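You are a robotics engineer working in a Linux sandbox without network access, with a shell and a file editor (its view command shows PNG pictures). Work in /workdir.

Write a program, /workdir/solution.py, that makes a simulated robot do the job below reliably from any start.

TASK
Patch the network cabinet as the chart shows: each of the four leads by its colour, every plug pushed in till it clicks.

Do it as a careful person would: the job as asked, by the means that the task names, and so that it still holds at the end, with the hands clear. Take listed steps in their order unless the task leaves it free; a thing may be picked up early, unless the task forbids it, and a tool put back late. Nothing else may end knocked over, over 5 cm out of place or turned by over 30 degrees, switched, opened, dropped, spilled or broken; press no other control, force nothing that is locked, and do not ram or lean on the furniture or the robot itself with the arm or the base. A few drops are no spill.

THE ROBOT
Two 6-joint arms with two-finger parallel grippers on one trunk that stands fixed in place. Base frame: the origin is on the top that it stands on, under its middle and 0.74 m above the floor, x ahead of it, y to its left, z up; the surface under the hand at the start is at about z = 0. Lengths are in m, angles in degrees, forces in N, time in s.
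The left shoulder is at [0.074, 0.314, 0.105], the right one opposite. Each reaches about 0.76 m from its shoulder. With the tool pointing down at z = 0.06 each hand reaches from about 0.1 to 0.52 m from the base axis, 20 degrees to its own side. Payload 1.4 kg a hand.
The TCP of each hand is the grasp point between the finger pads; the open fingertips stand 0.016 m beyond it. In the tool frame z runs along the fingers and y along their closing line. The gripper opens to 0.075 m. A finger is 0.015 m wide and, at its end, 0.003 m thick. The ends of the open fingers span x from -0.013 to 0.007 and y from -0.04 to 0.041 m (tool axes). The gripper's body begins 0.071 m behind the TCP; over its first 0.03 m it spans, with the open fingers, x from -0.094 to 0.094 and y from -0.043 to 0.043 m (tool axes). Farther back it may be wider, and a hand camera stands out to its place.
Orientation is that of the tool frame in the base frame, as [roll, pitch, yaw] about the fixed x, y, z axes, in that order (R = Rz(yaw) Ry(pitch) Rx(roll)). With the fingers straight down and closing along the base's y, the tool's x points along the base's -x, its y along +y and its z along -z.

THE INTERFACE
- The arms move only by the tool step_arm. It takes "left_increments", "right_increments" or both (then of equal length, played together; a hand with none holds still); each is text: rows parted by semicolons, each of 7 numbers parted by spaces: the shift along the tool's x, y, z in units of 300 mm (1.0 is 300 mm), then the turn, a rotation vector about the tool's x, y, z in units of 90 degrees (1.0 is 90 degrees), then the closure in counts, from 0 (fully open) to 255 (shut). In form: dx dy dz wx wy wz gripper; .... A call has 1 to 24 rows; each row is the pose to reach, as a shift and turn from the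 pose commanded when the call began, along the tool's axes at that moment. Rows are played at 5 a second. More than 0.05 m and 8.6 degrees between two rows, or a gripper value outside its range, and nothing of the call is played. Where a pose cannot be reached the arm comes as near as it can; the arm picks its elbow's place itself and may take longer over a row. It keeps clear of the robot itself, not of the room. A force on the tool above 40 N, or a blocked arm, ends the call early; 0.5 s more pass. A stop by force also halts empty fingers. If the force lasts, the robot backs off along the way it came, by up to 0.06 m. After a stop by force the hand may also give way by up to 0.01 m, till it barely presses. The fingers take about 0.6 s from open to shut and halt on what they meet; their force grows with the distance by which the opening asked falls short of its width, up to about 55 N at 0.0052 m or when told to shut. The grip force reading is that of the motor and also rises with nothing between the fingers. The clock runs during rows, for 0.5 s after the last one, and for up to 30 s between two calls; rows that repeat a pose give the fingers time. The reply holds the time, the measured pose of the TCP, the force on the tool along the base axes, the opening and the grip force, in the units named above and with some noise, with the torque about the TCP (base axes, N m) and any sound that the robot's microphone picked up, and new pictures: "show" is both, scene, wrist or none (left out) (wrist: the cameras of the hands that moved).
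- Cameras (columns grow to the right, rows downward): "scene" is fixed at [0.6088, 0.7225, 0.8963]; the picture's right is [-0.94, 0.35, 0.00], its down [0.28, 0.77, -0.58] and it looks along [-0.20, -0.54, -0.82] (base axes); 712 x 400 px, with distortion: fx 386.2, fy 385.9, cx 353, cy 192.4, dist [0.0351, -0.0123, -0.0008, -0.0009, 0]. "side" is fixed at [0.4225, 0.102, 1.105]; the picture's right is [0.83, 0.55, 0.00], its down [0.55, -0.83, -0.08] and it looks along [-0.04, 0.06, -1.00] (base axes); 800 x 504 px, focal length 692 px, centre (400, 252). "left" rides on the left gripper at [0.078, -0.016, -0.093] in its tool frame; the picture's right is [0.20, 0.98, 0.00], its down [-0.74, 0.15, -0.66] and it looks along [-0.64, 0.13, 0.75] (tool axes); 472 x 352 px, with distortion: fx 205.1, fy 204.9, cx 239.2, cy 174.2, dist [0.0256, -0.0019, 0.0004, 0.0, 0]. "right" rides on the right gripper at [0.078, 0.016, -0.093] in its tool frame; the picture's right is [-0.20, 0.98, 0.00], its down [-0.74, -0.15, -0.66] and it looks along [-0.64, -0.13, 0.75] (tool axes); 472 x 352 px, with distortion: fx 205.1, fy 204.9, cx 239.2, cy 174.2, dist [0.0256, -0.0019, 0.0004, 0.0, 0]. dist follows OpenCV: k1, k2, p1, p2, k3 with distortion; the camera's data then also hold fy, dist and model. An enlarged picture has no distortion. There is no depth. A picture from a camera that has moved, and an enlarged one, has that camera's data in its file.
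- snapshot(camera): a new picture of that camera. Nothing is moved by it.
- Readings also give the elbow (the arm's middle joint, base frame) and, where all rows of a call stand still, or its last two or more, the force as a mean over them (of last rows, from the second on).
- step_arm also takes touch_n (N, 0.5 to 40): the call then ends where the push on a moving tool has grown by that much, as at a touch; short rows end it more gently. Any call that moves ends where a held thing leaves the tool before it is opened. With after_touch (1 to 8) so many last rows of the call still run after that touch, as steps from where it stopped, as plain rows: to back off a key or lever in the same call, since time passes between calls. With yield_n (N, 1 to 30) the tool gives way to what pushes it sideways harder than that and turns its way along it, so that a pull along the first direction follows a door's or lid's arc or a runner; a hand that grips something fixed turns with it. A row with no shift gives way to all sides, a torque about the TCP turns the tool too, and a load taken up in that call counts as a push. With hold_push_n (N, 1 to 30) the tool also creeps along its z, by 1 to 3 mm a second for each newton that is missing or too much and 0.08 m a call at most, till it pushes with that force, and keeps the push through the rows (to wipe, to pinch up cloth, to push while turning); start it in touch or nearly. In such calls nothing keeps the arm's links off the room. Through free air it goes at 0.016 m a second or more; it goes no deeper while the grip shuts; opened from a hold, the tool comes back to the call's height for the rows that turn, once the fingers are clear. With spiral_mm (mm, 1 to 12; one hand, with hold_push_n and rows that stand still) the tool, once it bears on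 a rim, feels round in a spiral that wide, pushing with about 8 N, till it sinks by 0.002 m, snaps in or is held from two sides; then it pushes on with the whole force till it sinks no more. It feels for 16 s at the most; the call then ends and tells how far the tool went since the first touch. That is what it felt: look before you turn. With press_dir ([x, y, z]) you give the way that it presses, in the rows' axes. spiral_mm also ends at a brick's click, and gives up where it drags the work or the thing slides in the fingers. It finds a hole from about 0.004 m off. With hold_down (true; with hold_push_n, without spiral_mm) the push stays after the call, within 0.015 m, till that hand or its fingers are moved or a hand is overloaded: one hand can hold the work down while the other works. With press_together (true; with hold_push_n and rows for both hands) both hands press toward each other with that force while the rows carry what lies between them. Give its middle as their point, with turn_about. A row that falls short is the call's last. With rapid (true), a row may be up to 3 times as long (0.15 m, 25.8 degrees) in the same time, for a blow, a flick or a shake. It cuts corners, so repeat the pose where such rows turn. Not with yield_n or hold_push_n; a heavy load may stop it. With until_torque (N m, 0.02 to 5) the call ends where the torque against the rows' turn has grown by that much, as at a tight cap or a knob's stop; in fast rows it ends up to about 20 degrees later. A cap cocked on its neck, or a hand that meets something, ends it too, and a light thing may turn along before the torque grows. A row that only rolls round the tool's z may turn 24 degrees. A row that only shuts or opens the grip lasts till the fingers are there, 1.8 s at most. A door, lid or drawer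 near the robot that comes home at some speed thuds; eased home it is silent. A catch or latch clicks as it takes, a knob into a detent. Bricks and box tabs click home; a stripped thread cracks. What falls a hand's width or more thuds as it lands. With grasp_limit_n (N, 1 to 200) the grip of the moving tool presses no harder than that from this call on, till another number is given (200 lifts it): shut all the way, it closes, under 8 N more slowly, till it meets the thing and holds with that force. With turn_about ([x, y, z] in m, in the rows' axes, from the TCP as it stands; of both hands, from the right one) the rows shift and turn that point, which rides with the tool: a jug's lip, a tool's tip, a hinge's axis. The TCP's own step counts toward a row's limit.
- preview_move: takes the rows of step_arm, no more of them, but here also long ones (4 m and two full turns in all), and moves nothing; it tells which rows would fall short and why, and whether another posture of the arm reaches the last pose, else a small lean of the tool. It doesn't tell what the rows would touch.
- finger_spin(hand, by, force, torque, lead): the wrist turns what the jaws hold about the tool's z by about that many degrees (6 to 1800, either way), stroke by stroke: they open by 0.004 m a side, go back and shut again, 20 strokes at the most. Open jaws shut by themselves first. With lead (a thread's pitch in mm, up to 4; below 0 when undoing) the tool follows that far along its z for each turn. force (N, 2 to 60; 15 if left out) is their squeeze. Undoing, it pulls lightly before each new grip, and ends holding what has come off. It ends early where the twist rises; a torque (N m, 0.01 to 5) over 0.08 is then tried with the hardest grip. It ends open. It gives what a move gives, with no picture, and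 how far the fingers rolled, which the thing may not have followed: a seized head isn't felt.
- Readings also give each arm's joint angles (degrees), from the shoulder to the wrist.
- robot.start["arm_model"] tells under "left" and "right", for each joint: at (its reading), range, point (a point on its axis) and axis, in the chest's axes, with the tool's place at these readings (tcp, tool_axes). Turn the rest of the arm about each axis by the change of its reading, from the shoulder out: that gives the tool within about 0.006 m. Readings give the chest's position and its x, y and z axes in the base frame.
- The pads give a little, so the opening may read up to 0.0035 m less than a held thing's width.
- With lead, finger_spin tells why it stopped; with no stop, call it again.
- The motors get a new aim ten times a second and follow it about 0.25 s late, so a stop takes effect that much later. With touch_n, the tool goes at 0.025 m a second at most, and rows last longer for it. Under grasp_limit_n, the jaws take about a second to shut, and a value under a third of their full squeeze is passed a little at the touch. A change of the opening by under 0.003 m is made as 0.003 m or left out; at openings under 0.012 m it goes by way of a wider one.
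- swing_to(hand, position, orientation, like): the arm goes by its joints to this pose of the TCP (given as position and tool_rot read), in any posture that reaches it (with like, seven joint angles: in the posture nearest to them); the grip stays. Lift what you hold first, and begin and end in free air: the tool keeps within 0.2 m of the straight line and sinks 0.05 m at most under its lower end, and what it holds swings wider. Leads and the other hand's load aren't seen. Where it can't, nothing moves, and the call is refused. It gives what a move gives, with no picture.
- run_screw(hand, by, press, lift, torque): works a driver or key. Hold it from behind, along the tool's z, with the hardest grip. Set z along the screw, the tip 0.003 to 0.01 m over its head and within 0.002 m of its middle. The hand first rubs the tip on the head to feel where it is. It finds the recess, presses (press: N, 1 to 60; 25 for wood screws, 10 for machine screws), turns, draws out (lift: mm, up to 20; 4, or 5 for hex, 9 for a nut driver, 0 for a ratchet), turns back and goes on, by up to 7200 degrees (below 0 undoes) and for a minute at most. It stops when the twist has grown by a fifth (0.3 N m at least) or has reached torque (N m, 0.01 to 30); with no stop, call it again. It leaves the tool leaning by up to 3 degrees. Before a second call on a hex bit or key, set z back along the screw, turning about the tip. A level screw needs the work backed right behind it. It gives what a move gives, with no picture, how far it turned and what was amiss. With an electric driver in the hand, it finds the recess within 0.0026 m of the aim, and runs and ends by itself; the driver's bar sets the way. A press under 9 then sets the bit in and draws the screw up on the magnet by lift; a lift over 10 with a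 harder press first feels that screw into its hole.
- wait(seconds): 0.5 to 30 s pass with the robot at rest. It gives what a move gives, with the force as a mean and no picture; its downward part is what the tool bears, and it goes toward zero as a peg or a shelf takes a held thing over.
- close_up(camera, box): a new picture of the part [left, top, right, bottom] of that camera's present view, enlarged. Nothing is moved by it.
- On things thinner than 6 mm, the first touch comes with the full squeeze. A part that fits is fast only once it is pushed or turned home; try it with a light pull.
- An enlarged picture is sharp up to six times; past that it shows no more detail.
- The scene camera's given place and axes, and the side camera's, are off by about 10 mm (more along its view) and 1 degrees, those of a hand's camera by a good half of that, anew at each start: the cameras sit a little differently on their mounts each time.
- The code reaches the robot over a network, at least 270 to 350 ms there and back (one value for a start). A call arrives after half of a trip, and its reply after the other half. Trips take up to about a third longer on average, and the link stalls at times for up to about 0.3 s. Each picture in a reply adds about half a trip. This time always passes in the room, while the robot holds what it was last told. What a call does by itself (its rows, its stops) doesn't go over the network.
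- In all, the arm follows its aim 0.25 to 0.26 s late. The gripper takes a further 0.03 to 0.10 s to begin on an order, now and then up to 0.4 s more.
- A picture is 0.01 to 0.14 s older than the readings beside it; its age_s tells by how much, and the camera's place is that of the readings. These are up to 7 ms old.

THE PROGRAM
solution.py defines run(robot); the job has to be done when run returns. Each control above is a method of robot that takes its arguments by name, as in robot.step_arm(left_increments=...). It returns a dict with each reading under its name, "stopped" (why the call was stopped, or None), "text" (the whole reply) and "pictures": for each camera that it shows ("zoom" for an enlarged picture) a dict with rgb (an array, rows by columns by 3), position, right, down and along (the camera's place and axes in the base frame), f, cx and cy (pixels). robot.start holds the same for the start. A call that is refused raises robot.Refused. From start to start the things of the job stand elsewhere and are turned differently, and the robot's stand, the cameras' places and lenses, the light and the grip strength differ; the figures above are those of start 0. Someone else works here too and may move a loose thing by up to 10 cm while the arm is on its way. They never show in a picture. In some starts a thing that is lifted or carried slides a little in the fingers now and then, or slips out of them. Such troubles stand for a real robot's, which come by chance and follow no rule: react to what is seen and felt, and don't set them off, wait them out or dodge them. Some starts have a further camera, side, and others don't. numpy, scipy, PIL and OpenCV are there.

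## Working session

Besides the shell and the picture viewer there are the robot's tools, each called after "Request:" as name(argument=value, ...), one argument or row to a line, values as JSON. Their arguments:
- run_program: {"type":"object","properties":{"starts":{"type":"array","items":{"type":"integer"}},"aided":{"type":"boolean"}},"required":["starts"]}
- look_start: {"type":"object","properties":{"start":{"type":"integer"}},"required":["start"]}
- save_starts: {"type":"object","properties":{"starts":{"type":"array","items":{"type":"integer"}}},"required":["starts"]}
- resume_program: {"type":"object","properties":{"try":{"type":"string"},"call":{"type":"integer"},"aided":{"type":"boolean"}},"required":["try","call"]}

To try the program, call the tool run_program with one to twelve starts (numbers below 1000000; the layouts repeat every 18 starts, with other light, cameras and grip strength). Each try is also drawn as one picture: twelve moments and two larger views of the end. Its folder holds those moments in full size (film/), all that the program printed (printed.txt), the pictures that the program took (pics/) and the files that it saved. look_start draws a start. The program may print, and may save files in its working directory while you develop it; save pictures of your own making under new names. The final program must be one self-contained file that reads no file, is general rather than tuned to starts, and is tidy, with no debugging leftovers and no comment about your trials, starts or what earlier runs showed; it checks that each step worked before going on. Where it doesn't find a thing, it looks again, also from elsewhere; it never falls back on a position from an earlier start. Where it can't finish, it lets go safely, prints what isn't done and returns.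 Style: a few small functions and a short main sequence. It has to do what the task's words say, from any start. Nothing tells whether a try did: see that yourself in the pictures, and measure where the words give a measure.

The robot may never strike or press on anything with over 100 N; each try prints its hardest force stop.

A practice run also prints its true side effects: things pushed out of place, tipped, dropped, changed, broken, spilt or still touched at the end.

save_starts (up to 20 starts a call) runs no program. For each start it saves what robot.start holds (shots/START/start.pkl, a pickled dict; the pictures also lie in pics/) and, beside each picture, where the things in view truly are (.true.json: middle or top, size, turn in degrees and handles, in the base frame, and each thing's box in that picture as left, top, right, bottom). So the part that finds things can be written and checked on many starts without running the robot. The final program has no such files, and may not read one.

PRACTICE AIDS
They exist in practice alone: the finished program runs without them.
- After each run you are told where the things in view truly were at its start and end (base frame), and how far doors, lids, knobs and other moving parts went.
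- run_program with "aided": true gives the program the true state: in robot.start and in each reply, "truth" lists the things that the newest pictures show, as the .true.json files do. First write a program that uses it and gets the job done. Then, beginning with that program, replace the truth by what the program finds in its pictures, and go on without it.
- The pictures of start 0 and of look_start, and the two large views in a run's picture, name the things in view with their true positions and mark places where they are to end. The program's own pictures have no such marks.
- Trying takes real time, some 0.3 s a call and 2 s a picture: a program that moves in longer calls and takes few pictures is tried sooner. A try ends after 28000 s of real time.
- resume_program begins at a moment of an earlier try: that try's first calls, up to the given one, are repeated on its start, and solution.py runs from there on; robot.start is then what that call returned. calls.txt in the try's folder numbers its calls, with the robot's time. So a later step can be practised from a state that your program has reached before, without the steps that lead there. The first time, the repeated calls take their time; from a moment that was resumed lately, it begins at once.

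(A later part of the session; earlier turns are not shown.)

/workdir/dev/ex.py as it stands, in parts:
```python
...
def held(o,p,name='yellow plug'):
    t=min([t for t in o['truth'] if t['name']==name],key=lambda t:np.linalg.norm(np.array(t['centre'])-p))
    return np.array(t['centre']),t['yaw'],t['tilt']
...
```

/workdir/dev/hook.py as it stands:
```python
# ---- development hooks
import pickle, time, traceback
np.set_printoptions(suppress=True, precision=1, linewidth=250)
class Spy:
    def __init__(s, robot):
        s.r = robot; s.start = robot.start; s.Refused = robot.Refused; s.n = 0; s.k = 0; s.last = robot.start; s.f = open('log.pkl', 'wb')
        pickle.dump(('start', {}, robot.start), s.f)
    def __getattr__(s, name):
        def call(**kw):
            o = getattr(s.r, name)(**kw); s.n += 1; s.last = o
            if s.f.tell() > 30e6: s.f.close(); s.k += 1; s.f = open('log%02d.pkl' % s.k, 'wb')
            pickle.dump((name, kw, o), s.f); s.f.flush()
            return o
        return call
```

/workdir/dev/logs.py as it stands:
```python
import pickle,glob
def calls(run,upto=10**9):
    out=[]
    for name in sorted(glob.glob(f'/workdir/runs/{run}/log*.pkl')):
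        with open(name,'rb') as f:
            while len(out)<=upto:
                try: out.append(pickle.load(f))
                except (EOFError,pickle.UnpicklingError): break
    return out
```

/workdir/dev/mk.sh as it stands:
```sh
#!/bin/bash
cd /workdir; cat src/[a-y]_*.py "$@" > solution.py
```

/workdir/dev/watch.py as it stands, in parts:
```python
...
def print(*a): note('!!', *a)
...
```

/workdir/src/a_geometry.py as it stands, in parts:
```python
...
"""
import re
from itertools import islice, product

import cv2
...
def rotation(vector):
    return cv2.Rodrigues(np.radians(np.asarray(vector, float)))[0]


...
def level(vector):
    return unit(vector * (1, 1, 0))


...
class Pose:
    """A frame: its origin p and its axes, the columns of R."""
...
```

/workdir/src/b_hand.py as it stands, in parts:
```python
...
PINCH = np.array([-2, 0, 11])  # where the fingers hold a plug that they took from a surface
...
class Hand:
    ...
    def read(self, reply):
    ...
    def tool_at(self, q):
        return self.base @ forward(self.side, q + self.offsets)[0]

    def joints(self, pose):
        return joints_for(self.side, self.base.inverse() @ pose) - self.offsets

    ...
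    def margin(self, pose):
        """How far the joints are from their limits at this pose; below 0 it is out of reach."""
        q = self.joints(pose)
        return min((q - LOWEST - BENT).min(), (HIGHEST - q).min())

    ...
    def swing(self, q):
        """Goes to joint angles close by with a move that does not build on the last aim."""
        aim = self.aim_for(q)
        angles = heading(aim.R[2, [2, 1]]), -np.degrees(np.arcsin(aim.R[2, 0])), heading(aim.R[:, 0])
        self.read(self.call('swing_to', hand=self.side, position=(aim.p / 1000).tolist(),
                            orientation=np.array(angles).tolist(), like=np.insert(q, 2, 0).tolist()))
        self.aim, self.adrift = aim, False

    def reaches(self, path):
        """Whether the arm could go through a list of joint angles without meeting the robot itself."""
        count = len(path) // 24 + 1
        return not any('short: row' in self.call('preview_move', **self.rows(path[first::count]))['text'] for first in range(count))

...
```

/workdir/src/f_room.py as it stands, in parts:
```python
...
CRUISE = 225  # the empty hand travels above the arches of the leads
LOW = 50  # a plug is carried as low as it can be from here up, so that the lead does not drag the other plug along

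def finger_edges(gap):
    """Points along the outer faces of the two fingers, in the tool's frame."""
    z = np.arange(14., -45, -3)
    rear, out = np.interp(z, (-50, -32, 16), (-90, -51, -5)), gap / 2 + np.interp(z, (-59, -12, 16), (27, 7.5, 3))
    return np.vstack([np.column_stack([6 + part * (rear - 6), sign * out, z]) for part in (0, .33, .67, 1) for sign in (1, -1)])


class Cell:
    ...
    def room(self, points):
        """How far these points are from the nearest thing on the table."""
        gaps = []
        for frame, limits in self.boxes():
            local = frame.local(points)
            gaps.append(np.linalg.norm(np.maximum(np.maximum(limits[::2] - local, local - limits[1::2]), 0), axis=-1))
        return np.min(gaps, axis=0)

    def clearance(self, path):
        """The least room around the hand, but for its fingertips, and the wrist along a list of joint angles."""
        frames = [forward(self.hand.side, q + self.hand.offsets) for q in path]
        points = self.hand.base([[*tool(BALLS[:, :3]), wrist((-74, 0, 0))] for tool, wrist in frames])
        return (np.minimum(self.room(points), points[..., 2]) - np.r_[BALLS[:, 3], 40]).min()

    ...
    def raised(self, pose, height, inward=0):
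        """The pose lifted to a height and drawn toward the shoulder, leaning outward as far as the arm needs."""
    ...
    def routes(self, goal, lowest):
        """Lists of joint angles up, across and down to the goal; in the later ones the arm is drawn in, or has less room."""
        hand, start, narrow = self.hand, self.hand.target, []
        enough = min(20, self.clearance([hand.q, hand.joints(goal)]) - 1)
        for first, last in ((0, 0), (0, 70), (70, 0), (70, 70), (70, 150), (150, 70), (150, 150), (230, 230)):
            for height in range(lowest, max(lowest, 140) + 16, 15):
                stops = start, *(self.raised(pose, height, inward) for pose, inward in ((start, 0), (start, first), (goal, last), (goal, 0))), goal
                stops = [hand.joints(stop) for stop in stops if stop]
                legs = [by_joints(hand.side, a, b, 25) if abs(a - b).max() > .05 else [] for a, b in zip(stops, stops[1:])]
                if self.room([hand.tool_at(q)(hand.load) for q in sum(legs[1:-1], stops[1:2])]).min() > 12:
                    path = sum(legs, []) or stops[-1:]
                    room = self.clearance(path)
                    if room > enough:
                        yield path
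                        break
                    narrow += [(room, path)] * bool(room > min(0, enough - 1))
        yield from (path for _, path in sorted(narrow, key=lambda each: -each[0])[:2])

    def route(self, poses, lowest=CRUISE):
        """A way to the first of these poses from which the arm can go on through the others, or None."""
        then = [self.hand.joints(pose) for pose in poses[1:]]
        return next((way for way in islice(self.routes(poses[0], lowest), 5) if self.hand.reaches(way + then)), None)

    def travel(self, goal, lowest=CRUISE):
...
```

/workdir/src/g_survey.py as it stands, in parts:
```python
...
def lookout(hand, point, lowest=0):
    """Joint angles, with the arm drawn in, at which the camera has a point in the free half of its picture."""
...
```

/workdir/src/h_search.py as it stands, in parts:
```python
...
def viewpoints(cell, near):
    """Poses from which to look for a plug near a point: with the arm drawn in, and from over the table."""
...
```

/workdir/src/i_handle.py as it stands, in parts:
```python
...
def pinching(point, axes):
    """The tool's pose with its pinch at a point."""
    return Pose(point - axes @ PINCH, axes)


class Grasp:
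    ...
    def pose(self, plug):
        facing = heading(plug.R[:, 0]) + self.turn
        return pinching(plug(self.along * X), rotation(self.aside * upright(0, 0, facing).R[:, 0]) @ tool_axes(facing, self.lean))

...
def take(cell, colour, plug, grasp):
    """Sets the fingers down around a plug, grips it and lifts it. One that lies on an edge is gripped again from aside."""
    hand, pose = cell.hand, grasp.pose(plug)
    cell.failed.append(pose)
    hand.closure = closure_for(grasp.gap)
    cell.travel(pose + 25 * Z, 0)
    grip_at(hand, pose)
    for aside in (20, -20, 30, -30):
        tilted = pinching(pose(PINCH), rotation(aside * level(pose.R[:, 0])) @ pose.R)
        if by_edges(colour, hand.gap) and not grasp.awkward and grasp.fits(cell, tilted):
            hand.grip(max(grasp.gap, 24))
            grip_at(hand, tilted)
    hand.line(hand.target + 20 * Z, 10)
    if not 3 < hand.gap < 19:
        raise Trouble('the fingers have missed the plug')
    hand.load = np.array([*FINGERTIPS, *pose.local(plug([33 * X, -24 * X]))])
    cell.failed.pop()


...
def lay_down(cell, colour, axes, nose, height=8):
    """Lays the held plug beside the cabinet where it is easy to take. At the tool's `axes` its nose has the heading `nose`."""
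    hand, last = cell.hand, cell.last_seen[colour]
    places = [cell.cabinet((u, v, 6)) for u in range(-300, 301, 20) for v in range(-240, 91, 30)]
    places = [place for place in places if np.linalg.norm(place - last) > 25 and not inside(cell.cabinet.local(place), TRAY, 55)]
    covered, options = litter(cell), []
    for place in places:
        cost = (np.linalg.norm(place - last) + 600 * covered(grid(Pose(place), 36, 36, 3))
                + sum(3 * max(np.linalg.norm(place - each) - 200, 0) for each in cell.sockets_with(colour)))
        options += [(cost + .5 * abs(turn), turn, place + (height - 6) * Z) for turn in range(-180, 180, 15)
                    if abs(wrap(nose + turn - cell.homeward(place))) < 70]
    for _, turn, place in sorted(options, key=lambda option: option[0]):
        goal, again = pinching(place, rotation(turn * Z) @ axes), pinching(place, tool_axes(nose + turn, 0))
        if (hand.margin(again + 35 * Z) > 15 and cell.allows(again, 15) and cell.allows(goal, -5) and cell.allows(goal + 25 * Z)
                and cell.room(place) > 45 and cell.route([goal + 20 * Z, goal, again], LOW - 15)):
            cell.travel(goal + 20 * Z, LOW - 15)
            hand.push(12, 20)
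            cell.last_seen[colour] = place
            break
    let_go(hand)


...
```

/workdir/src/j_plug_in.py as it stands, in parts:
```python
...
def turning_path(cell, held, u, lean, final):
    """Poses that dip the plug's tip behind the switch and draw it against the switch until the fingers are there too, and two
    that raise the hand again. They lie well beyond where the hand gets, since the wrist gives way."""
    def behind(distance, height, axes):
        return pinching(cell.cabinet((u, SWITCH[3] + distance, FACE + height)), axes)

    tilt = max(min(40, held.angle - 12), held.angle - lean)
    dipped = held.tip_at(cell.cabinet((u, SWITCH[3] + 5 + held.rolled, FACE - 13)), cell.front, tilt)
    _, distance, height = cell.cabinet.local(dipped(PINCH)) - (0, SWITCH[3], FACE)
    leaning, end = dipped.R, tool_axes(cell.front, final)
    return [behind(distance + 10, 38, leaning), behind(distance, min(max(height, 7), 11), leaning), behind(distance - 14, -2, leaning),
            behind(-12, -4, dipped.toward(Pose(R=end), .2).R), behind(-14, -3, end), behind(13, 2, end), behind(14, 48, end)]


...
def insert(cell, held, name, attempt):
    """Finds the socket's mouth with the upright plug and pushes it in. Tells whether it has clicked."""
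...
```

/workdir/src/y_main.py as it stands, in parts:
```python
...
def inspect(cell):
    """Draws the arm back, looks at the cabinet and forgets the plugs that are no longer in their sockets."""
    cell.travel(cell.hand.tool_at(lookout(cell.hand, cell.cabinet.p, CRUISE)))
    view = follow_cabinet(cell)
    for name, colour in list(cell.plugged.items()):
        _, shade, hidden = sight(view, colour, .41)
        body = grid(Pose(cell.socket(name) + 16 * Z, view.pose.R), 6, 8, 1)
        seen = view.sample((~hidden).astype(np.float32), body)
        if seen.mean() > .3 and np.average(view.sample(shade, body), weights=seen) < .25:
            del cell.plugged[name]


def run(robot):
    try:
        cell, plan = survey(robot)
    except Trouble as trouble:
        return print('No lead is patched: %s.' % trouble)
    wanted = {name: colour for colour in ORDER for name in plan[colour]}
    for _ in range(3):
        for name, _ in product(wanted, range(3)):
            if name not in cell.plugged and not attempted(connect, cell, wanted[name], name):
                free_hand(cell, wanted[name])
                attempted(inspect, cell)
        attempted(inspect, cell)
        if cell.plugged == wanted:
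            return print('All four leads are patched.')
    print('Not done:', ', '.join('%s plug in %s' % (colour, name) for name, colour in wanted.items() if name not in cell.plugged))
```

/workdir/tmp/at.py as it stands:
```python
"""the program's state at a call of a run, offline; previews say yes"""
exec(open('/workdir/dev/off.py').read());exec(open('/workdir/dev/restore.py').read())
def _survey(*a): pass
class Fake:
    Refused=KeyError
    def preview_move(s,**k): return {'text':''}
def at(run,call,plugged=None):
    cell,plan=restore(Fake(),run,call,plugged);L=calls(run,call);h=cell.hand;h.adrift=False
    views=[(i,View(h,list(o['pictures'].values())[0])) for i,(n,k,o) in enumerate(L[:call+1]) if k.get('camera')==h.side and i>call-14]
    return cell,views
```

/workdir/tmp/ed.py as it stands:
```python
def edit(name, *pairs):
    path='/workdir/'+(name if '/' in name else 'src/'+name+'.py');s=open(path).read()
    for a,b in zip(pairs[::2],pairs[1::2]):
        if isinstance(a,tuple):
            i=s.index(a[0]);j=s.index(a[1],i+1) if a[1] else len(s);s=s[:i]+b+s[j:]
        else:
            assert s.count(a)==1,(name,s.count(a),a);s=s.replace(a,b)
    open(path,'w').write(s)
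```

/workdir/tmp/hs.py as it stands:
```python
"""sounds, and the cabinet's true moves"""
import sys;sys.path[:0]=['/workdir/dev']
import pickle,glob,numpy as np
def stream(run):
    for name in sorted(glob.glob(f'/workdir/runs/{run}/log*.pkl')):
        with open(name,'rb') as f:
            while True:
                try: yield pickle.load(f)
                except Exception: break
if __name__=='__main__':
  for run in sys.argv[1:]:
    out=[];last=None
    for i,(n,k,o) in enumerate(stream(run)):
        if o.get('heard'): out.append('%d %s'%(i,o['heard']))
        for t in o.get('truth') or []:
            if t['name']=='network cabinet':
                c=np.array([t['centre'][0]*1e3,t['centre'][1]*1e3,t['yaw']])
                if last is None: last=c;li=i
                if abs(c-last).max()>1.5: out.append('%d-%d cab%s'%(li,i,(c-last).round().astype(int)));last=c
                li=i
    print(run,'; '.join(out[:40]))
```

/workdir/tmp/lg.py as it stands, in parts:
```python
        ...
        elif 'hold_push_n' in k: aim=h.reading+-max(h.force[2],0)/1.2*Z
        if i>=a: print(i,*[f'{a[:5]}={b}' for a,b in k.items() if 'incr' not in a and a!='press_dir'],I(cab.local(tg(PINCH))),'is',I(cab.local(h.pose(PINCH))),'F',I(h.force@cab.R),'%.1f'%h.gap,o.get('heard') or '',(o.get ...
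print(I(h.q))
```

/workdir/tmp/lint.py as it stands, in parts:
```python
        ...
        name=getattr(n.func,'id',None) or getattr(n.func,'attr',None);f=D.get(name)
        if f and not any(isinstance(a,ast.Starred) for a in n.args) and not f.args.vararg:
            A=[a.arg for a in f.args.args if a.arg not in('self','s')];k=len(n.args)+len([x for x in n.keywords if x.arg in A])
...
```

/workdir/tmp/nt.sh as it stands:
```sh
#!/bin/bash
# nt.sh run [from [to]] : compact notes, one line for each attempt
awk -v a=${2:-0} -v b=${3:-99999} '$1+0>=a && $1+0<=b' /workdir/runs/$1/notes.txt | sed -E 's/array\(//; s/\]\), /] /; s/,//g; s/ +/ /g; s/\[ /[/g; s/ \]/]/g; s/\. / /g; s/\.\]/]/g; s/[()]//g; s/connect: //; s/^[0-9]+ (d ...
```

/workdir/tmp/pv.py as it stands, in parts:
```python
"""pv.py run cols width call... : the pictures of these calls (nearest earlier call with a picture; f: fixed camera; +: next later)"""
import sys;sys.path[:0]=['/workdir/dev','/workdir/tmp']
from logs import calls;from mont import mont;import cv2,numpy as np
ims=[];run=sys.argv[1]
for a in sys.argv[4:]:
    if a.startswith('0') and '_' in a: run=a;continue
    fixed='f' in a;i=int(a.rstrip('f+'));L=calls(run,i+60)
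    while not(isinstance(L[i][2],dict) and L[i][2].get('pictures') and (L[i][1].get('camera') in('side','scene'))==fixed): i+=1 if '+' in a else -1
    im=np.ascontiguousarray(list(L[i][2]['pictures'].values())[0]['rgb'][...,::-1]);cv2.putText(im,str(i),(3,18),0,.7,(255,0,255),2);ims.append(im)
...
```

Request:
run_program(
  starts=[3,8,13,7],
  aided=true,
)

```text
start 3: the program ran to its end; ended at 923 s after 780 calls; force stops 0; side effects: none; picture: runs/040_start3/film.png
truly, at the start (base frame, m): yellow lead middle [0.514, 0.333, 0.014]; yellow plug middle [0.475, 0.434, 0.006], turned -149.0 degrees; yellow plug middle [0.437, 0.412, 0.006], turned -149.0 degrees; green lead middle [0.59, 0.28, 0.003]; green plug middle [0.573, 0.389, 0.006], turned -160.0 degrees; green plug middle [0.532, 0.374, 0.006], turned -160.0 degrees; red lead middle [0.245, -0.013, 0.003]; red plug middle [0.165, 0.062, 0.006], turned -122.0 degrees; red plug middle [0.142, 0.025, 0.006], turned -122.0 degrees; black lead middle [0.234, -0.196, 0.003]; black plug middle [0.207, -0.091, 0.006], turned -154.0 degrees; black plug middle [0.167, -0.11, 0.006], turned -154.0 degrees; network cabinet middle [0.4, 0.191, 0.021], turned -135.0 degrees; patch chart middle [0.699, 0.007, 0.133], turned -141.0 degrees
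truly, at the end (base frame, m): yellow lead middle [0.518, 0.29, 0.131]; yellow plug middle [0.436, 0.284, 0.055], turned -135.0 degrees; yellow plug middle [0.511, 0.239, 0.055], turned -133.0 degrees; green lead middle [0.483, 0.211, 0.105]; green plug middle [0.397, 0.244, 0.055], turned -135.0 degrees; green plug middle [0.446, 0.173, 0.056], turned -135.0 degrees; red lead middle [0.359, 0.168, 0.1]; red plug middle [0.414, 0.141, 0.055], turned -135.0 degrees; red plug middle [0.358, 0.205, 0.055], turned -134.0 degrees; black lead middle [0.342, 0.106, 0.153]; black plug middle [0.362, 0.089, 0.058], turned -134.0 degrees; black plug middle [0.313, 0.158, 0.057], turned -44.0 degrees; network cabinet middle [0.4, 0.191, 0.021], turned -135.0 degrees

start 8: the program ran to its end; ended at 842 s after 675 calls; force stops 0; side effects: none; picture: runs/040_start8/film.png
truly, at the start (base frame, m): yellow lead middle [0.602, 0.276, 0.003]; yellow plug middle [0.563, 0.38, 0.006], turned -148.0 degrees; yellow plug middle [0.526, 0.356, 0.006], turned -148.0 degrees; green lead middle [0.635, 0.496, 0.003]; green plug middle [0.544, 0.558, 0.006], turned -113.0 degrees; green plug middle [0.527, 0.517, 0.006], turned -113.0 degrees; red lead middle [0.26, 0.013, 0.003]; red plug middle [0.191, 0.099, 0.006], turned -130.0 degrees; red plug middle [0.163, 0.065, 0.006], turned -130.0 degrees; black lead middle [0.14, 0.0, 0.003]; black plug middle [0.094, 0.098, 0.006], turned -143.0 degrees; black plug middle [0.059, 0.072, 0.006], turned -143.0 degrees; network cabinet middle [0.401, 0.185, 0.021], turned -129.0 degrees; patch chart middle [0.67, 0.078, 0.133], turned -141.0 degrees
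truly, at the end (base frame, m): yellow lead middle [0.503, 0.283, 0.144]; yellow plug middle [0.428, 0.28, 0.056], turned -129.0 degrees; yellow plug middle [0.507, 0.243, 0.055], turned -128.0 degrees; green lead middle [0.476, 0.212, 0.127]; green plug middle [0.393, 0.238, 0.055], turned -129.0 degrees; green plug middle [0.448, 0.172, 0.055], turned -128.0 degrees; red lead middle [0.388, 0.112, 0.109]; red plug middle [0.42, 0.137, 0.055], turned -130.0 degrees; red plug middle [0.358, 0.195, 0.055], turned -129.0 degrees; black lead middle [0.338, 0.066, 0.133]; black plug middle [0.373, 0.079, 0.057], turned -129.0 degrees; black plug middle [0.317, 0.144, 0.057], turned -39.0 degrees; network cabinet middle [0.401, 0.185, 0.021], turned -129.0 degrees

start 13: the program ran to its end; ended at 1239 s after 886 calls; force stops 0; side effects: none; picture: runs/040_start13/film.png
truly, at the start (base frame, m): yellow lead middle [0.411, 0.289, 0.005]; yellow plug middle [0.32, 0.359, 0.006], turned -116.0 degrees; yellow plug middle [0.307, 0.312, 0.006], turned -121.0 degrees; green lead middle [0.404, 0.336, 0.003]; green plug middle [0.403, 0.444, 0.006], turned -164.0 degrees; green plug middle [0.36, 0.438, 0.006], turned -170.0 degrees; red lead middle [0.123, -0.012, 0.003]; red plug middle [0.085, 0.091, 0.006], turned -148.0 degrees; red plug middle [0.048, 0.068, 0.006], turned -148.0 degrees; black lead middle [0.194, -0.198, 0.003]; black plug middle [0.122, -0.117, 0.006], turned -127.0 degrees; black plug middle [0.096, -0.152, 0.006], turned -127.0 degrees; network cabinet middle [0.308, 0.108, 0.021], turned -135.0 degrees; patch chart middle [0.577, 0.011, 0.133], turned -136.0 degrees
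truly, at the end (base frame, m): yellow lead middle [0.416, 0.159, 0.07]; yellow plug middle [0.419, 0.156, 0.055], turned -134.0 degrees; yellow plug middle [0.344, 0.201, 0.055], turned 45.0 degrees; green lead middle [0.388, 0.111, 0.096]; green plug middle [0.305, 0.162, 0.055], turned -134.0 degrees; green plug middle [0.354, 0.091, 0.055], turned -133.0 degrees; red lead middle [0.29, 0.06, 0.132]; red plug middle [0.322, 0.059, 0.055], turned -135.0 degrees; red plug middle [0.266, 0.123, 0.055], turned -135.0 degrees; black lead middle [0.277, -0.07, 0.038]; black plug middle [0.269, 0.005, 0.057], turned -135.0 degrees; black plug middle [0.167, -0.06, 0.007], turned 26.0 degrees; network cabinet middle [0.308, 0.109, 0.021], turned -135.0 degrees

start 7: the program ran to its end; ended at 910 s after 715 calls; force stops 0; side effects: none; picture: runs/040_start7/film.png
truly, at the start (base frame, m): yellow lead middle [0.259, 0.102, 0.003]; yellow plug middle [0.179, 0.027, 0.006], turned -35.0 degrees; yellow plug middle [0.215, 0.001, 0.006], turned -35.0 degrees; green lead middle [0.152, 0.183, 0.003]; green plug middle [0.055, 0.13, 0.006], turned -50.0 degrees; green plug middle [0.084, 0.097, 0.006], turned -50.0 degrees; red lead middle [0.387, -0.294, 0.003]; red plug middle [0.297, -0.294, 0.006], turned -20.0 degrees; red plug middle [0.338, -0.309, 0.006], turned -20.0 degrees; black lead middle [0.742, -0.297, 0.003]; black plug middle [0.634, -0.286, 0.006], turned -84.0 degrees; black plug middle [0.638, -0.329, 0.006], turned -84.0 degrees; network cabinet middle [0.374, -0.114, 0.021], turned -47.0 degrees; patch chart middle [0.587, 0.089, 0.133], turned -37.0 degrees
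truly, at the end (base frame, m): yellow lead middle [0.346, -0.045, 0.14]; yellow plug middle [0.284, -0.077, 0.055], turned 134.0 degrees; yellow plug middle [0.33, -0.002, 0.055], turned -47.0 degrees; green lead middle [0.354, -0.049, 0.14]; green plug middle [0.321, -0.116, 0.055], turned -46.0 degrees; green plug middle [0.394, -0.07, 0.055], turned -46.0 degrees; red lead middle [0.421, -0.178, 0.07]; red plug middle [0.425, -0.102, 0.055], turned -48.0 degrees; red plug middle [0.359, -0.156, 0.055], turned -46.0 degrees; black lead middle [0.454, -0.179, 0.154]; black plug middle [0.475, -0.156, 0.057], turned -46.0 degrees; black plug middle [0.404, -0.203, 0.058], turned 43.0 degrees; network cabinet middle [0.374, -0.114, 0.021], turned -47.0 degrees
```

```bash
cd /workdir; cat > tmp/sum.py <<'EOF'
"""only what was out of the ordinary"""
import sys,re,glob,subprocess
for pat in sys.argv[1:]:
  for d in sorted(glob.glob(f'/workdir/runs/{pat}*')):
    run=d.split('/')[-1];print('#',run);ok=[]
    for l in subprocess.run(['/workdir/tmp/nt.sh',run],capture_output=True,text=True).stdout.splitlines():
        if re.fullmatch(r'\d+ survey \w+ ; ',l): continue
        plain=l.count('dab')<=2 and l.count('held')<=3 and '!!' not in l and l.count('laid')<=1 and 'SNAP' in l and l.count('press')==1
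        if plain: w=l.split();ok.append(w[0]+w[1][0]+'L'*l.count('laid')+'R'*(' R|' in l or ' R;' in l)+'p'*(l.count('held')-2)+'d'*(l.count('dab')-1))
        elif re.fullmatch(r'\d+ inspect \d; ',l) or 'All four' in l: ok.append('i'+l.split()[2][0])
        else: print(re.sub(r'(dab [^;]*; ){3,}(dab [^;]*; )',r'dab... \2',l)[:600])
    print('  ok:',*ok)
EOF
python tmp/sum.py 040; python tmp/hs.py 040_start3 040_start7 040_start8 040_start13 | sed -E 's/[0-9]+ snap;? ?//g'
```

```text
# 040_start13
182 red WALL PAD; 198 grasp [214 -154 7] az -12 cost 49 194 -10 0 8 28; 208 !! the arm would meet the robot itself; 213 !! inspect: the way is blocked; 
213 red WALL PAD; 230 grasp [171 -144 5] az -13; 244 held 91|-0+90; 255 held 19|-4+24; mouth [0.1 1.6 -0.3] lean 19; dab... dab [0.4 -2.3 -7.7]; press [1 -3 -12] SNAP; 
414 yellow LINE IN; 437 grasp [-164 -136 5] az -2 cost 4 0 0 0 -6 21; 447 !! the fingers do not get down to the plug; 
454 yellow LINE IN; 467 grasp [-147 -137 6] az 7 cost 4 0 0 0 -6 21; 476 !! the fingers do not get down to the plug; 
604 yellow UPLINK; 619 grasp [-151 -118 6] az 2 cost 17 -28 6 0 -6 28; 633 held 94|6+87; 644 held 24|8+16; mouth [-1.8 -1.1 -2.3] lean 24; dab... dab [-6 -0.8 -0.1]; 703 held 24|24+3; mouth [0.8 -0.2 0] lean 24; dab [-0.7 0.4 -6.9]; press [-1 1 -13] SNAP; 
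803 black POWER; 818 grasp [281 62 4] az 61; 832 held 82|0+90; 852 !! the plug does not sit well in the fingers; 867 !! lay_down: the robot refuses: it found no way there; nothing moved; 870 !! let_go: the arm would meet the robot itself; 870 !! inspect: the way is blocked; 
870 black POWER; 870 !! no free plug is to be seen that can be taken; 872 !! line: the arm would meet the robot itself; 875 !! let_go: the arm would meet the robot itself; 875 !! inspect: the way is blocked; 
875 black POWER; 875 !! no free plug is to be seen that can be taken; 877 !! line: the arm would meet the robot itself; 880 !! let_go: the arm would meet the robot itself; 880 !! inspect: the way is blocked; 880 !! inspect: the way is blocked; 
880 black POWER; 880 !! no free plug is to be seen that can be taken; 882 !! line: the arm would meet the robot itself; 885 !! let_go: the arm would meet the robot itself; 885 !! inspect: the way is blocked; 
885 black POWER; 885 CRASH File "solution.py" line 1423 in attempted;  step*arguments;  ~~~~^^^^^^^^^^^^;  File "solution.py" line 1550 in connect;  notecolour name; W['n'] = W.get'n' 0 + 1; assert W['n'] < 15;  ^^^^^^^^^^^; AssertionError; ; 
  ok: 53g 118g 309rL i4 i4 483yLRd 728b
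# 040_start3
115 green 1; 130 grasp [-212 28 10] az -52 cost 19 28 0 -8 -6 28; 145 !! the plug is not flat between the fingers; 158 laid [-60 -150 26]; 
  ok: 49g i1 162gR 225r 288rL 481yd 561yR 622bd 706b i8
# 040_start7
617 black POWER; 629 grasp [192 26 5] az 15 cost 8 0 0 8 -6 28; 645 held 96|0+90; 658 held 19|8+13; mouth [-2.1 0.6 -2] lean 19; dab... dab [-0.3 -1.6 -4.8]; press [-1 -2 -8] SNAP; 
  ok: 57gd 138g 204rd 275rp 348y 419yR 483bLd i8
# 040_start8
404 yellow UPLINK; 418 grasp [-232 22 9] az -31 cost 8 0 0 -8 -6 28; 431 !! the plug is not flat between the fingers; 443 laid [-160 -150 26]; 
  ok: 53g 126gR 193r 257r 329y i5 447yR 512b 605b i8
040_start3 
040_start7 
040_start8 
040_start13 
```

```bash
cd /workdir; cat > tmp/l.sh <<'EOF'
#!/bin/bash
python /workdir/tmp/lg.py $@ | sed -E 's/ +/ /g; s/\[ /[/g'
EOF
chmod +x tmp/l.sh; sed -i "s/\[0\]\[:110\] if oor/[0][:230] if oor/" tmp/lg.py; tmp/l.sh 040_start13 204 212; tmp/l.sh 040_start13 843 870; tmp/l.sh 040_start3 141 146; tmp/l.sh 040_start8 427 432; V=1 tmp/nt.sh 040_start13 644 703
```

```text
204 [214 -163 13] is [212 -162 14] F [0 0 2] 28.5 
205 [214 -163 10] is [212 -162 11] F [0 -2 2] 28.5 
206 [214 -163 7] is [213 -161 8] F [0 0 2] 28.5 
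207 [214 -163 4] is [213 -161 8] F [-1 -1 2] 28.5 row 1 (row 1: the arm would meet the robot's body; short by 0.003 m and 0.0 degrees)
209 [214 -163 22] is [213 -162 23] F [0 1 -2] 28.5 
210 grasp=200 [214 -163 22] is [213 -162 23] F [0 1 -2] 28.5 
211 [214 -169 57] is [213 -167 55] F [0 1 -1] 28.5 
[-113 -19 134 60 82 110]
844 [200 20 75] is [202 17 79] F [-1 0 1] 10.9 
848 [200 -60 75] is [203 -60 76] F [-2 -2 -2] 10.9 
852 [250 20 75] is [253 18 74] F [2 3 1] 10.9 
853 [250 20 90] is [254 20 90] F [-1 -1 -1] 10.9 
859 [260 0 47] is [263 -1 48] F [-4 -4 0] 11.1 
860 [260 0 43] is [262 -1 44] F [4 3 1] 11.1 
861 [260 0 40] is [262 -2 41] F [-2 -1 -1] 11.1 
862 [260 0 36] is [262 -1 38] F [0 0 2] 11.1 
863 [260 0 33] is [263 -1 35] F [0 -1 1] 11.1 
864 [260 0 30] is [263 -1 31] F [1 0 1] 11.1 
865 [260 0 27] is [263 -1 28] F [-1 -1 0] 11.1 
866 grasp=200 [260 0 27] is [263 -1 28] F [0 0 1] 28.1 
867 [272 -3 60] is [270 -1 49] F [-4 -2 0] 28.1 row 4 (row 4: the arm would meet the other arm; short by 0.012 m and 0.0 degrees)
868 grasp=200 [270 -1 49] is [270 -1 49] F [-3 -3 -2] 28.1 
869 [291 3 79] is [270 -1 49] F [-3 -3 -1] 28.1 row 1 (row 1: the arm would meet the other arm; short by 0.009 m and 0.0 degrees)
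[-95 42 57 88 75 53]
141 [-208 31 9] is [-206 31 8] F [-4 5 0] 28.5 
142 [-208 31 7] is [-206 30 6] F [-2 2 0] 28.5 
143 [-208 31 7] is [-206 30 6] F [-3 1 0] 28.5 
144 grasp=50 [-208 31 7] is [-206 30 6] F [-5 5 2] 16.6 
145 [-208 31 27] is [-208 31 27] F [3 -3 -2] 16.6 
146 [-208 31 42] is [-208 32 43] F [1 0 0] 16.6 
[-3 59 33 81 87 64]
427 [-229 29 5] is [-229 27 6] F [-3 3 0] 28.5 
428 [-229 29 3] is [-229 27 5] F [1 0 2] 28.5 
429 [-229 29 5] is [-230 28 7] F [3 -4 -1] 28.5 
430 grasp=50 [-229 29 5] is [-229 28 5] F [-4 4 1] 17.5 
431 [-229 29 25] is [-230 29 27] F [4 -6 -2] 17.5 
432 [-229 29 40] is [-229 29 41] F [4 -6 -1] 17.5 
[0 53 43 74 89 67]
644 held [-3.1 -0.1 19.3] 24 | 8+16 err [-0 2 -2]; mouth [-1.8 -1.1 -2.3] lean 24; dab [-1.1 1.1 -1.6]; dab [4 1.1 0.2]; dab [-2.4 0 -1]; dab [0.7 2.2 -0]; dab [1.3 -1.7 0.2]; dab [6.2 0.2 -0.1]; dab [-6 -0.8 -0.1]; 703 held [-0.8 -0.4 16.1] 24 | 24+3 err [0 -1 1]; 
```

```bash
cd /workdir; python tmp/pv.py 040_start13 4 330 198 437 467 846+ 849+ 852 040_start3 130 040_start8 418
```

```text
(no output)
```

View /workdir/tmp/m.png

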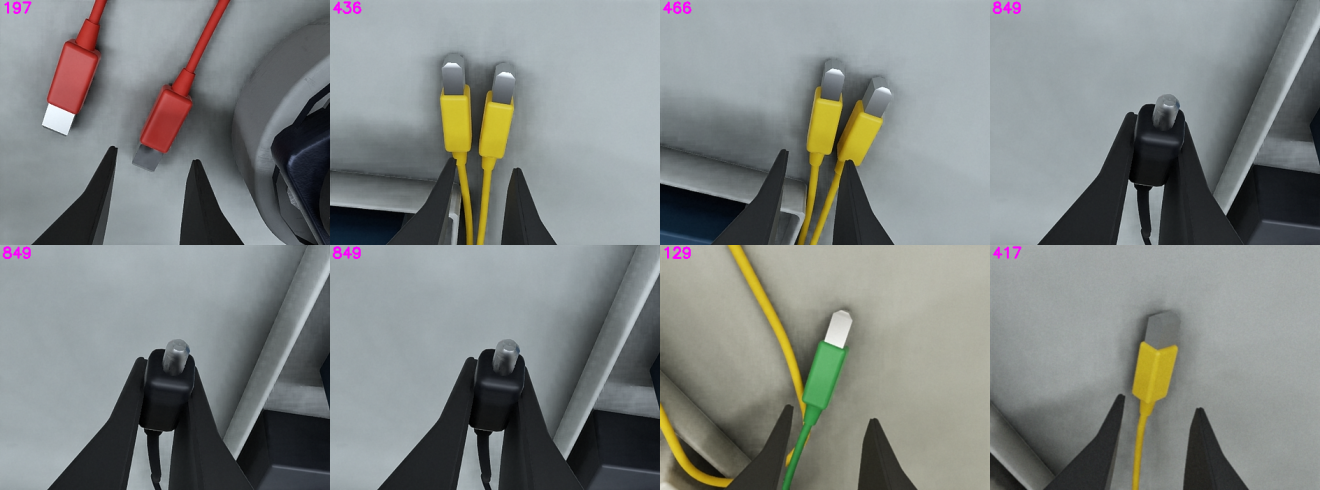

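```bash
cd /workdir; cat > tmp/t51.py <<'EOF'
exec(open('/workdir/tmp/at.py').read())
for run,c in (('040_start3',144),('040_start8',430)):
    cell,views=at(run,c);h=cell.hand;pose=h.target
    for a in (0,20,-20):
        t=pinching(pose(PINCH),rotation(a*level(pose.R[:,0]))@pose.R)
        print(a,h.joints(t).round(),'%.0f %.0f %.0f %.0f'%(h.margin(t),h.margin(t+25*Z),cell.clearance([h.joints(t)]),cell.room(t(finger_edges(28))).min()))
EOF
python tmp/t51.py
```

```text
0 [-3. 57. 45. 71. 87. 64.] 13 6 9 13
20 [ -0.  75.  14. 103.  95.  67.] -18 -18 -4 31
-20 [-6. 37. 86. 32. 78. 64.] 54 50 -9 0
0 [ 0. 53. 53. 65. 89. 67.] 21 15 13 23
20 [  2.  75.  14. 101.  95.  70.] -18 -18 3 43
-20 [-2. 34. 91. 27. 81. 67.] 51 51 -9 7
```

```bash
cd /workdir; python - <<'EOF'
exec(open('/workdir/tmp/ed.py').read())
edit('b_hand',("        self.read(self.call('swing_to'","    def reaches("),'''        with suppress(Trouble):
            self.read(self.call('swing_to', hand=self.side, position=(aim.p / 1000).tolist(),
                                orientation=np.array(angles).tolist(), like=np.insert(q, 2, 0).tolist()))
            self.aim, self.adrift = aim, False

''','Goes to joint angles close by with a move that does not build on the last aim.','Goes to joint angles close by, if it can, with a move that does not build on the last aim.')
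edit('a_geometry',"import re\n","import re\nfrom contextlib import suppress\n")
edit('f_room',("        for first, last in ((0, 0)","                stops = [hand.joints"),'''        for first, last, steep in DETOURS:
            for height in range(lowest, max(lowest, 140) + 16, 15):
                stops = (start, steep * height, 0), (start, height, first), (goal, height, last), (goal, steep * height, 0)
                stops = start, *(self.raised(*stop) for stop in stops), goal
''',"islice(self.routes(poses[0], lowest), 5)","islice(self.routes(poses[0], lowest), 7)",
'''

def finger_edges''','''DETOURS = ((0, 0, 1), (0, 70, 1), (70, 0, 1), (70, 70, 1), (150, 150, 1), (70, 70, 0), (150, 150, 0), (70, 150, 1), (150, 70, 1),
           (230, 230, 1), (230, 230, 0))  # how far the arm is drawn in at either end of a way, and whether it goes straight up and down


def finger_edges''')
edit('i_handle',"for aside in (20, -20, 30, -30):","for aside in (20, -20, 13, -13):",
"cell.route([goal + 20 * Z, goal, again], LOW - 15)","cell.route([goal + 20 * Z, goal, goal @ Pose(-45 * Z), again, again + 60 * Z], LOW - 15)")
edit('j_plug_in',"SWITCH[3] + 5 + held.rolled","SWITCH[3] + (8 if held.colour == 'black' else 6)")
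edit('y_main',"    cell.travel(cell.hand.tool_at(lookout(cell.hand, cell.cabinet.p, CRUISE)))\n","    cell.travel(next(viewpoints(cell, cell.cabinet.p), cell.hand.target))\n")
EOF
sed -i "s/if f and not any/if f and name not in('pose','target','insert') and not any/" tmp/lint.py
dev/mk.sh; python tmp/lint.py; sed -n '/^LOW/,/^def finger_edges/p' src/f_room.py | cut -c1-60; dev/mk.sh dev/hook.py dev/watch.py; cp -r src bak/src_041; rm -rf runs/*/pics
```

```text
undefined set() unused {'run'}
LOW = 50  # a plug is carried as low as it can be from here 
DETOURS = ((0, 0, 1), (0, 70, 1), (70, 0, 1), (70, 70, 1), (
           (230, 230, 1), (230, 230, 0))  # how far the arm 


def finger_edges(gap):
```

Request:
run_program(
  starts=[22,24,27,28,29,19],
  aided=true,
)

```text
start 22: the program ran to its end; ended at 854 s after 702 calls; force stops 0; side effects: none; picture: runs/041_start22/film.png
truly, at the start (base frame, m): yellow lead middle [0.348, -0.021, 0.003]; yellow plug middle [0.261, 0.047, 0.006], turned -116.0 degrees; yellow plug middle [0.241, 0.007, 0.006], turned -116.0 degrees; green lead middle [0.47, 0.075, 0.003]; green plug middle [0.383, 0.136, 0.006], turned -122.0 degrees; green plug middle [0.36, 0.099, 0.006], turned -122.0 degrees; red lead middle [0.356, -0.504, 0.003]; red plug middle [0.249, -0.476, 0.006], turned -93.0 degrees; red plug middle [0.247, -0.52, 0.006], turned -93.0 degrees; black lead middle [0.228, -0.429, 0.003]; black plug middle [0.122, -0.449, 0.006], turned -67.0 degrees; black plug middle [0.139, -0.49, 0.006], turned -67.0 degrees; network cabinet middle [0.297, -0.218, 0.021], turned -113.0 degrees; patch chart middle [0.59, -0.179, 0.133], turned -93.0 degrees
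truly, at the end (base frame, m): yellow lead middle [0.378, -0.085, 0.123]; yellow plug middle [0.296, -0.118, 0.055], turned -113.0 degrees; yellow plug middle [0.382, -0.133, 0.055], turned -112.0 degrees; green lead middle [0.358, -0.157, 0.069]; green plug middle [0.274, -0.17, 0.055], turned -112.0 degrees; green plug middle [0.346, -0.217, 0.055], turned -111.0 degrees; red lead middle [0.292, -0.191, 0.111]; red plug middle [0.253, -0.22, 0.055], turned -115.0 degrees; red plug middle [0.328, -0.259, 0.055], turned -112.0 degrees; black lead middle [0.312, -0.302, 0.09]; black plug middle [0.226, -0.28, 0.056], turned 157.0 degrees; black plug middle [0.299, -0.327, 0.057], turned -113.0 degrees; network cabinet middle [0.297, -0.218, 0.021], turned -113.0 degrees; patch chart middle [0.59, -0.179, 0.133], turned -93.0 degrees

start 24: the program ran to its end; ended at 1196 s after 879 calls; force stops 0; side effects: none; picture: runs/041_start24/film.png
truly, at the start (base frame, m): yellow lead middle [0.259, 0.083, 0.003]; yellow plug middle [0.211, -0.014, 0.006], turned -18.0 degrees; yellow plug middle [0.253, -0.028, 0.006], turned -18.0 degrees; green lead middle [0.186, 0.133, 0.003]; green plug middle [0.108, 0.055, 0.006], turned -33.0 degrees; green plug middle [0.144, 0.03, 0.006], turned -33.0 degrees; red lead middle [0.515, -0.288, 0.003]; red plug middle [0.45, -0.38, 0.006], turned -14.0 degrees; red plug middle [0.492, -0.391, 0.006], turned -14.0 degrees; black lead middle [0.567, -0.458, 0.003]; black plug middle [0.479, -0.52, 0.006], turned -43.0 degrees; black plug middle [0.511, -0.55, 0.006], turned -43.0 degrees; network cabinet middle [0.335, -0.213, 0.021], turned -44.0 degrees; patch chart middle [0.496, 0.024, 0.133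], turned -55.0 degrees
truly, at the end (base frame, m): yellow lead middle [0.265, 0.078, 0.003]; yellow plug middle [0.241, -0.027, 0.006], turned -9.0 degrees; yellow plug middle [0.257, -0.03, 0.006], turned -17.0 degrees; green lead middle [0.319, -0.215, 0.149]; green plug middle [0.282, -0.218, 0.055], turned 137.0 degrees; green plug middle [0.352, -0.167, 0.056], turned -46.0 degrees; red lead middle [0.396, -0.232, 0.097]; red plug middle [0.385, -0.199, 0.055], turned -44.0 degrees; red plug middle [0.321, -0.256, 0.055], turned -44.0 degrees; black lead middle [0.413, -0.266, 0.154]; black plug middle [0.438, -0.251, 0.058], turned -44.0 degrees; black plug middle [0.368, -0.301, 0.056], turned 45.0 degrees; network cabinet middle [0.335, -0.213, 0.021], turned -44.0 degrees; patch chart middle [0.496, 0.024, 0.133], turned -55.0 degrees

start 27: the program ran to its end; ended at 1021 s after 827 calls; force stops 0; side effects: none; picture: runs/041_start27/film.png
truly, at the start (base frame, m): yellow lead middle [0.235, -0.052, 0.003]; yellow plug middle [0.15, -0.113, 0.006], turned -54.0 degrees; yellow plug middle [0.176, -0.148, 0.006], turned -54.0 degrees; green lead middle [0.253, 0.15, 0.003]; green plug middle [0.153, 0.103, 0.006], turned -53.0 degrees; green plug middle [0.179, 0.067, 0.006], turned -54.0 degrees; red lead middle [0.44, -0.3, 0.003]; red plug middle [0.338, -0.342, 0.006], turned -57.0 degrees; red plug middle [0.362, -0.378, 0.006], turned -57.0 degrees; black lead middle [0.57, -0.347, 0.003]; black plug middle [0.477, -0.402, 0.006], turned -48.0 degrees; black plug middle [0.506, -0.435, 0.006], turned -48.0 degrees; network cabinet middle [0.425, -0.099, 0.021], turned -70.0 degrees; patch chart middle [0.616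, 0.088, 0.133], turned -43.0 degrees
truly, at the end (base frame, m): yellow lead middle [0.385, 0.034, 0.144]; yellow plug middle [0.357, -0.029, 0.055], turned -70.0 degrees; yellow plug middle [0.428, 0.021, 0.055], turned -69.0 degrees; green lead middle [0.444, -0.016, 0.102]; green plug middle [0.376, -0.08, 0.056], turned -70.0 degrees; green plug middle [0.461, -0.066, 0.055], turned -70.0 degrees; red lead middle [0.444, -0.12, 0.142]; red plug middle [0.476, -0.108, 0.055], turned -69.0 degrees; red plug middle [0.395, -0.132, 0.055], turned 109.0 degrees; black lead middle [0.483, -0.193, 0.151]; black plug middle [0.502, -0.177, 0.056], turned -69.0 degrees; black plug middle [0.419, -0.193, 0.057], turned 20.0 degrees; network cabinet middle [0.425, -0.099, 0.021], turned -70.0 degrees

start 28: the program ran to its end; ended at 1676 s after 1350 calls; force stops 0; side effects: none; picture: runs/041_start28/film.png
truly, at the start (base frame, m): yellow lead middle [0.139, -0.046, 0.003]; yellow plug middle [0.059, -0.124, 0.006], turned -31.0 degrees; yellow plug middle [0.096, -0.147, 0.006], turned -31.0 degrees; green lead middle [0.213, 0.129, 0.003]; green plug middle [0.127, 0.06, 0.006], turned -40.0 degrees; green plug middle [0.16, 0.032, 0.006], turned -40.0 degrees; red lead middle [0.653, -0.224, 0.003]; red plug middle [0.564, -0.275, 0.006], turned -57.0 degrees; red plug middle [0.588, -0.312, 0.006], turned -57.0 degrees; black lead middle [0.62, -0.41, 0.003]; black plug middle [0.519, -0.45, 0.006], turned -57.0 degrees; black plug middle [0.543, -0.487, 0.006], turned -57.0 degrees; network cabinet middle [0.374, -0.15, 0.021], turned -70.0 degrees; patch chart middle [0.629, 0.029, 0.133], turned -46.0 degrees
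truly, at the end (base frame, m): yellow lead middle [0.139, -0.046, 0.003]; yellow plug middle [0.059, -0.124, 0.006], turned -31.0 degrees; yellow plug middle [0.096, -0.147, 0.006], turned -31.0 degrees; green lead middle [0.372, -0.1, 0.156]; green plug middle [0.325, -0.131, 0.055], turned -70.0 degrees; green plug middle [0.41, -0.117, 0.056], turned -70.0 degrees; red lead middle [0.402, -0.132, 0.129]; red plug middle [0.426, -0.159, 0.055], turned -68.0 degrees; red plug middle [0.344, -0.182, 0.055], turned 109.0 degrees; black lead middle [0.425, -0.234, 0.152]; black plug middle [0.451, -0.229, 0.056], turned -70.0 degrees; black plug middle [0.366, -0.244, 0.056], turned 19.0 degrees; network cabinet middle [0.375, -0.15, 0.021], turned -70.0 degrees

start 29: the program ran to its end; ended at 885 s after 731 calls; force stops 0; side effects: none; picture: runs/041_start29/film.png
truly, at the start (base frame, m): yellow lead middle [0.304, 0.115, 0.003]; yellow plug middle [0.203, 0.071, 0.006], turned -55.0 degrees; yellow plug middle [0.228, 0.035, 0.006], turned -55.0 degrees; green lead middle [0.095, 0.014, 0.003]; green plug middle [0.055, -0.089, 0.006], turned -10.0 degrees; green plug middle [0.098, -0.097, 0.006], turned -10.0 degrees; red lead middle [0.546, -0.332, 0.003]; red plug middle [0.464, -0.406, 0.006], turned -36.0 degrees; red plug middle [0.5, -0.432, 0.006], turned -36.0 degrees; black lead middle [0.561, -0.443, 0.003]; black plug middle [0.466, -0.495, 0.006], turned -50.0 degrees; black plug middle [0.494, -0.529, 0.006], turned -50.0 degrees; network cabinet middle [0.329, -0.189, 0.021], turned -54.0 degrees; patch chart middle [0.596, 0.0, 0.133], turned -50.0 degrees
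truly, at the end (base frame, m): yellow lead middle [0.311, -0.113, 0.142]; yellow plug middle [0.244, -0.139, 0.055], turned -54.0 degrees; yellow plug middle [0.3, -0.072, 0.055], turned -55.0 degrees; green lead middle [0.291, -0.131, 0.141]; green plug middle [0.276, -0.184, 0.055], turned -55.0 degrees; green plug middle [0.354, -0.146, 0.055], turned -53.0 degrees; red lead middle [0.406, -0.211, 0.093]; red plug middle [0.38, -0.183, 0.055], turned -54.0 degrees; red plug middle [0.309, -0.229, 0.055], turned -55.0 degrees; black lead middle [0.376, -0.214, 0.117]; black plug middle [0.347, -0.281, 0.056], turned -145.0 degrees; black plug middle [0.424, -0.244, 0.058], turned -54.0 degrees; network cabinet middle [0.329, -0.189, 0.021], turned -54.0 degrees

start 19: the program ran to its end; ended at 3379 s after 6274 calls; force stops 0; side effects: none; picture: runs/041_start19/film.png
truly, at the start (base frame, m): yellow lead middle [0.273, -0.112, 0.003]; yellow plug middle [0.164, -0.132, 0.006], turned -68.0 degrees; yellow plug middle [0.18, -0.173, 0.006], turned -68.0 degrees; green lead middle [0.22, 0.038, 0.003]; green plug middle [0.116, 0.001, 0.006], turned -59.0 degrees; green plug middle [0.139, -0.037, 0.006], turned -59.0 degrees; red lead middle [0.327, -0.628, 0.003]; red plug middle [0.219, -0.605, 0.006], turned -91.0 degrees; red plug middle [0.219, -0.649, 0.006], turned -91.0 degrees; black lead middle [0.162, -0.645, 0.003]; black plug middle [0.077, -0.579, 0.006], turned -83.0 degrees; black plug middle [0.082, -0.623, 0.006], turned -83.0 degrees; patch chart middle [0.499, -0.332, 0.133], turned -98.0 degrees; network cabinet middle [0.241, -0.385, 0.021], turned -99.0 degrees
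truly, at the end (base frame, m): yellow lead middle [0.288, -0.333, 0.101]; yellow plug middle [0.3, -0.281, 0.055], turned -100.0 degrees; yellow plug middle [0.212, -0.291, 0.055], turned -99.0 degrees; green lead middle [0.329, -0.304, 0.068]; green plug middle [0.254, -0.313, 0.022], turned -18.0 degrees; green plug middle [0.287, -0.372, 0.055], turned -98.0 degrees; red lead middle [0.215, -0.428, 0.079]; red plug middle [0.28, -0.418, 0.055], turned -99.0 degrees; red plug middle [0.197, -0.399, 0.055], turned -98.0 degrees; black lead middle [0.224, -0.536, 0.081]; black plug middle [0.27, -0.491, 0.057], turned -99.0 degrees; black plug middle [0.188, -0.464, 0.057], turned -100.0 degrees; network cabinet middle [0.239, -0.386, 0.021], turned -98.0 degrees; patch chart middle [0.499, -0.332, 0.133], turned -98.0 degrees
```

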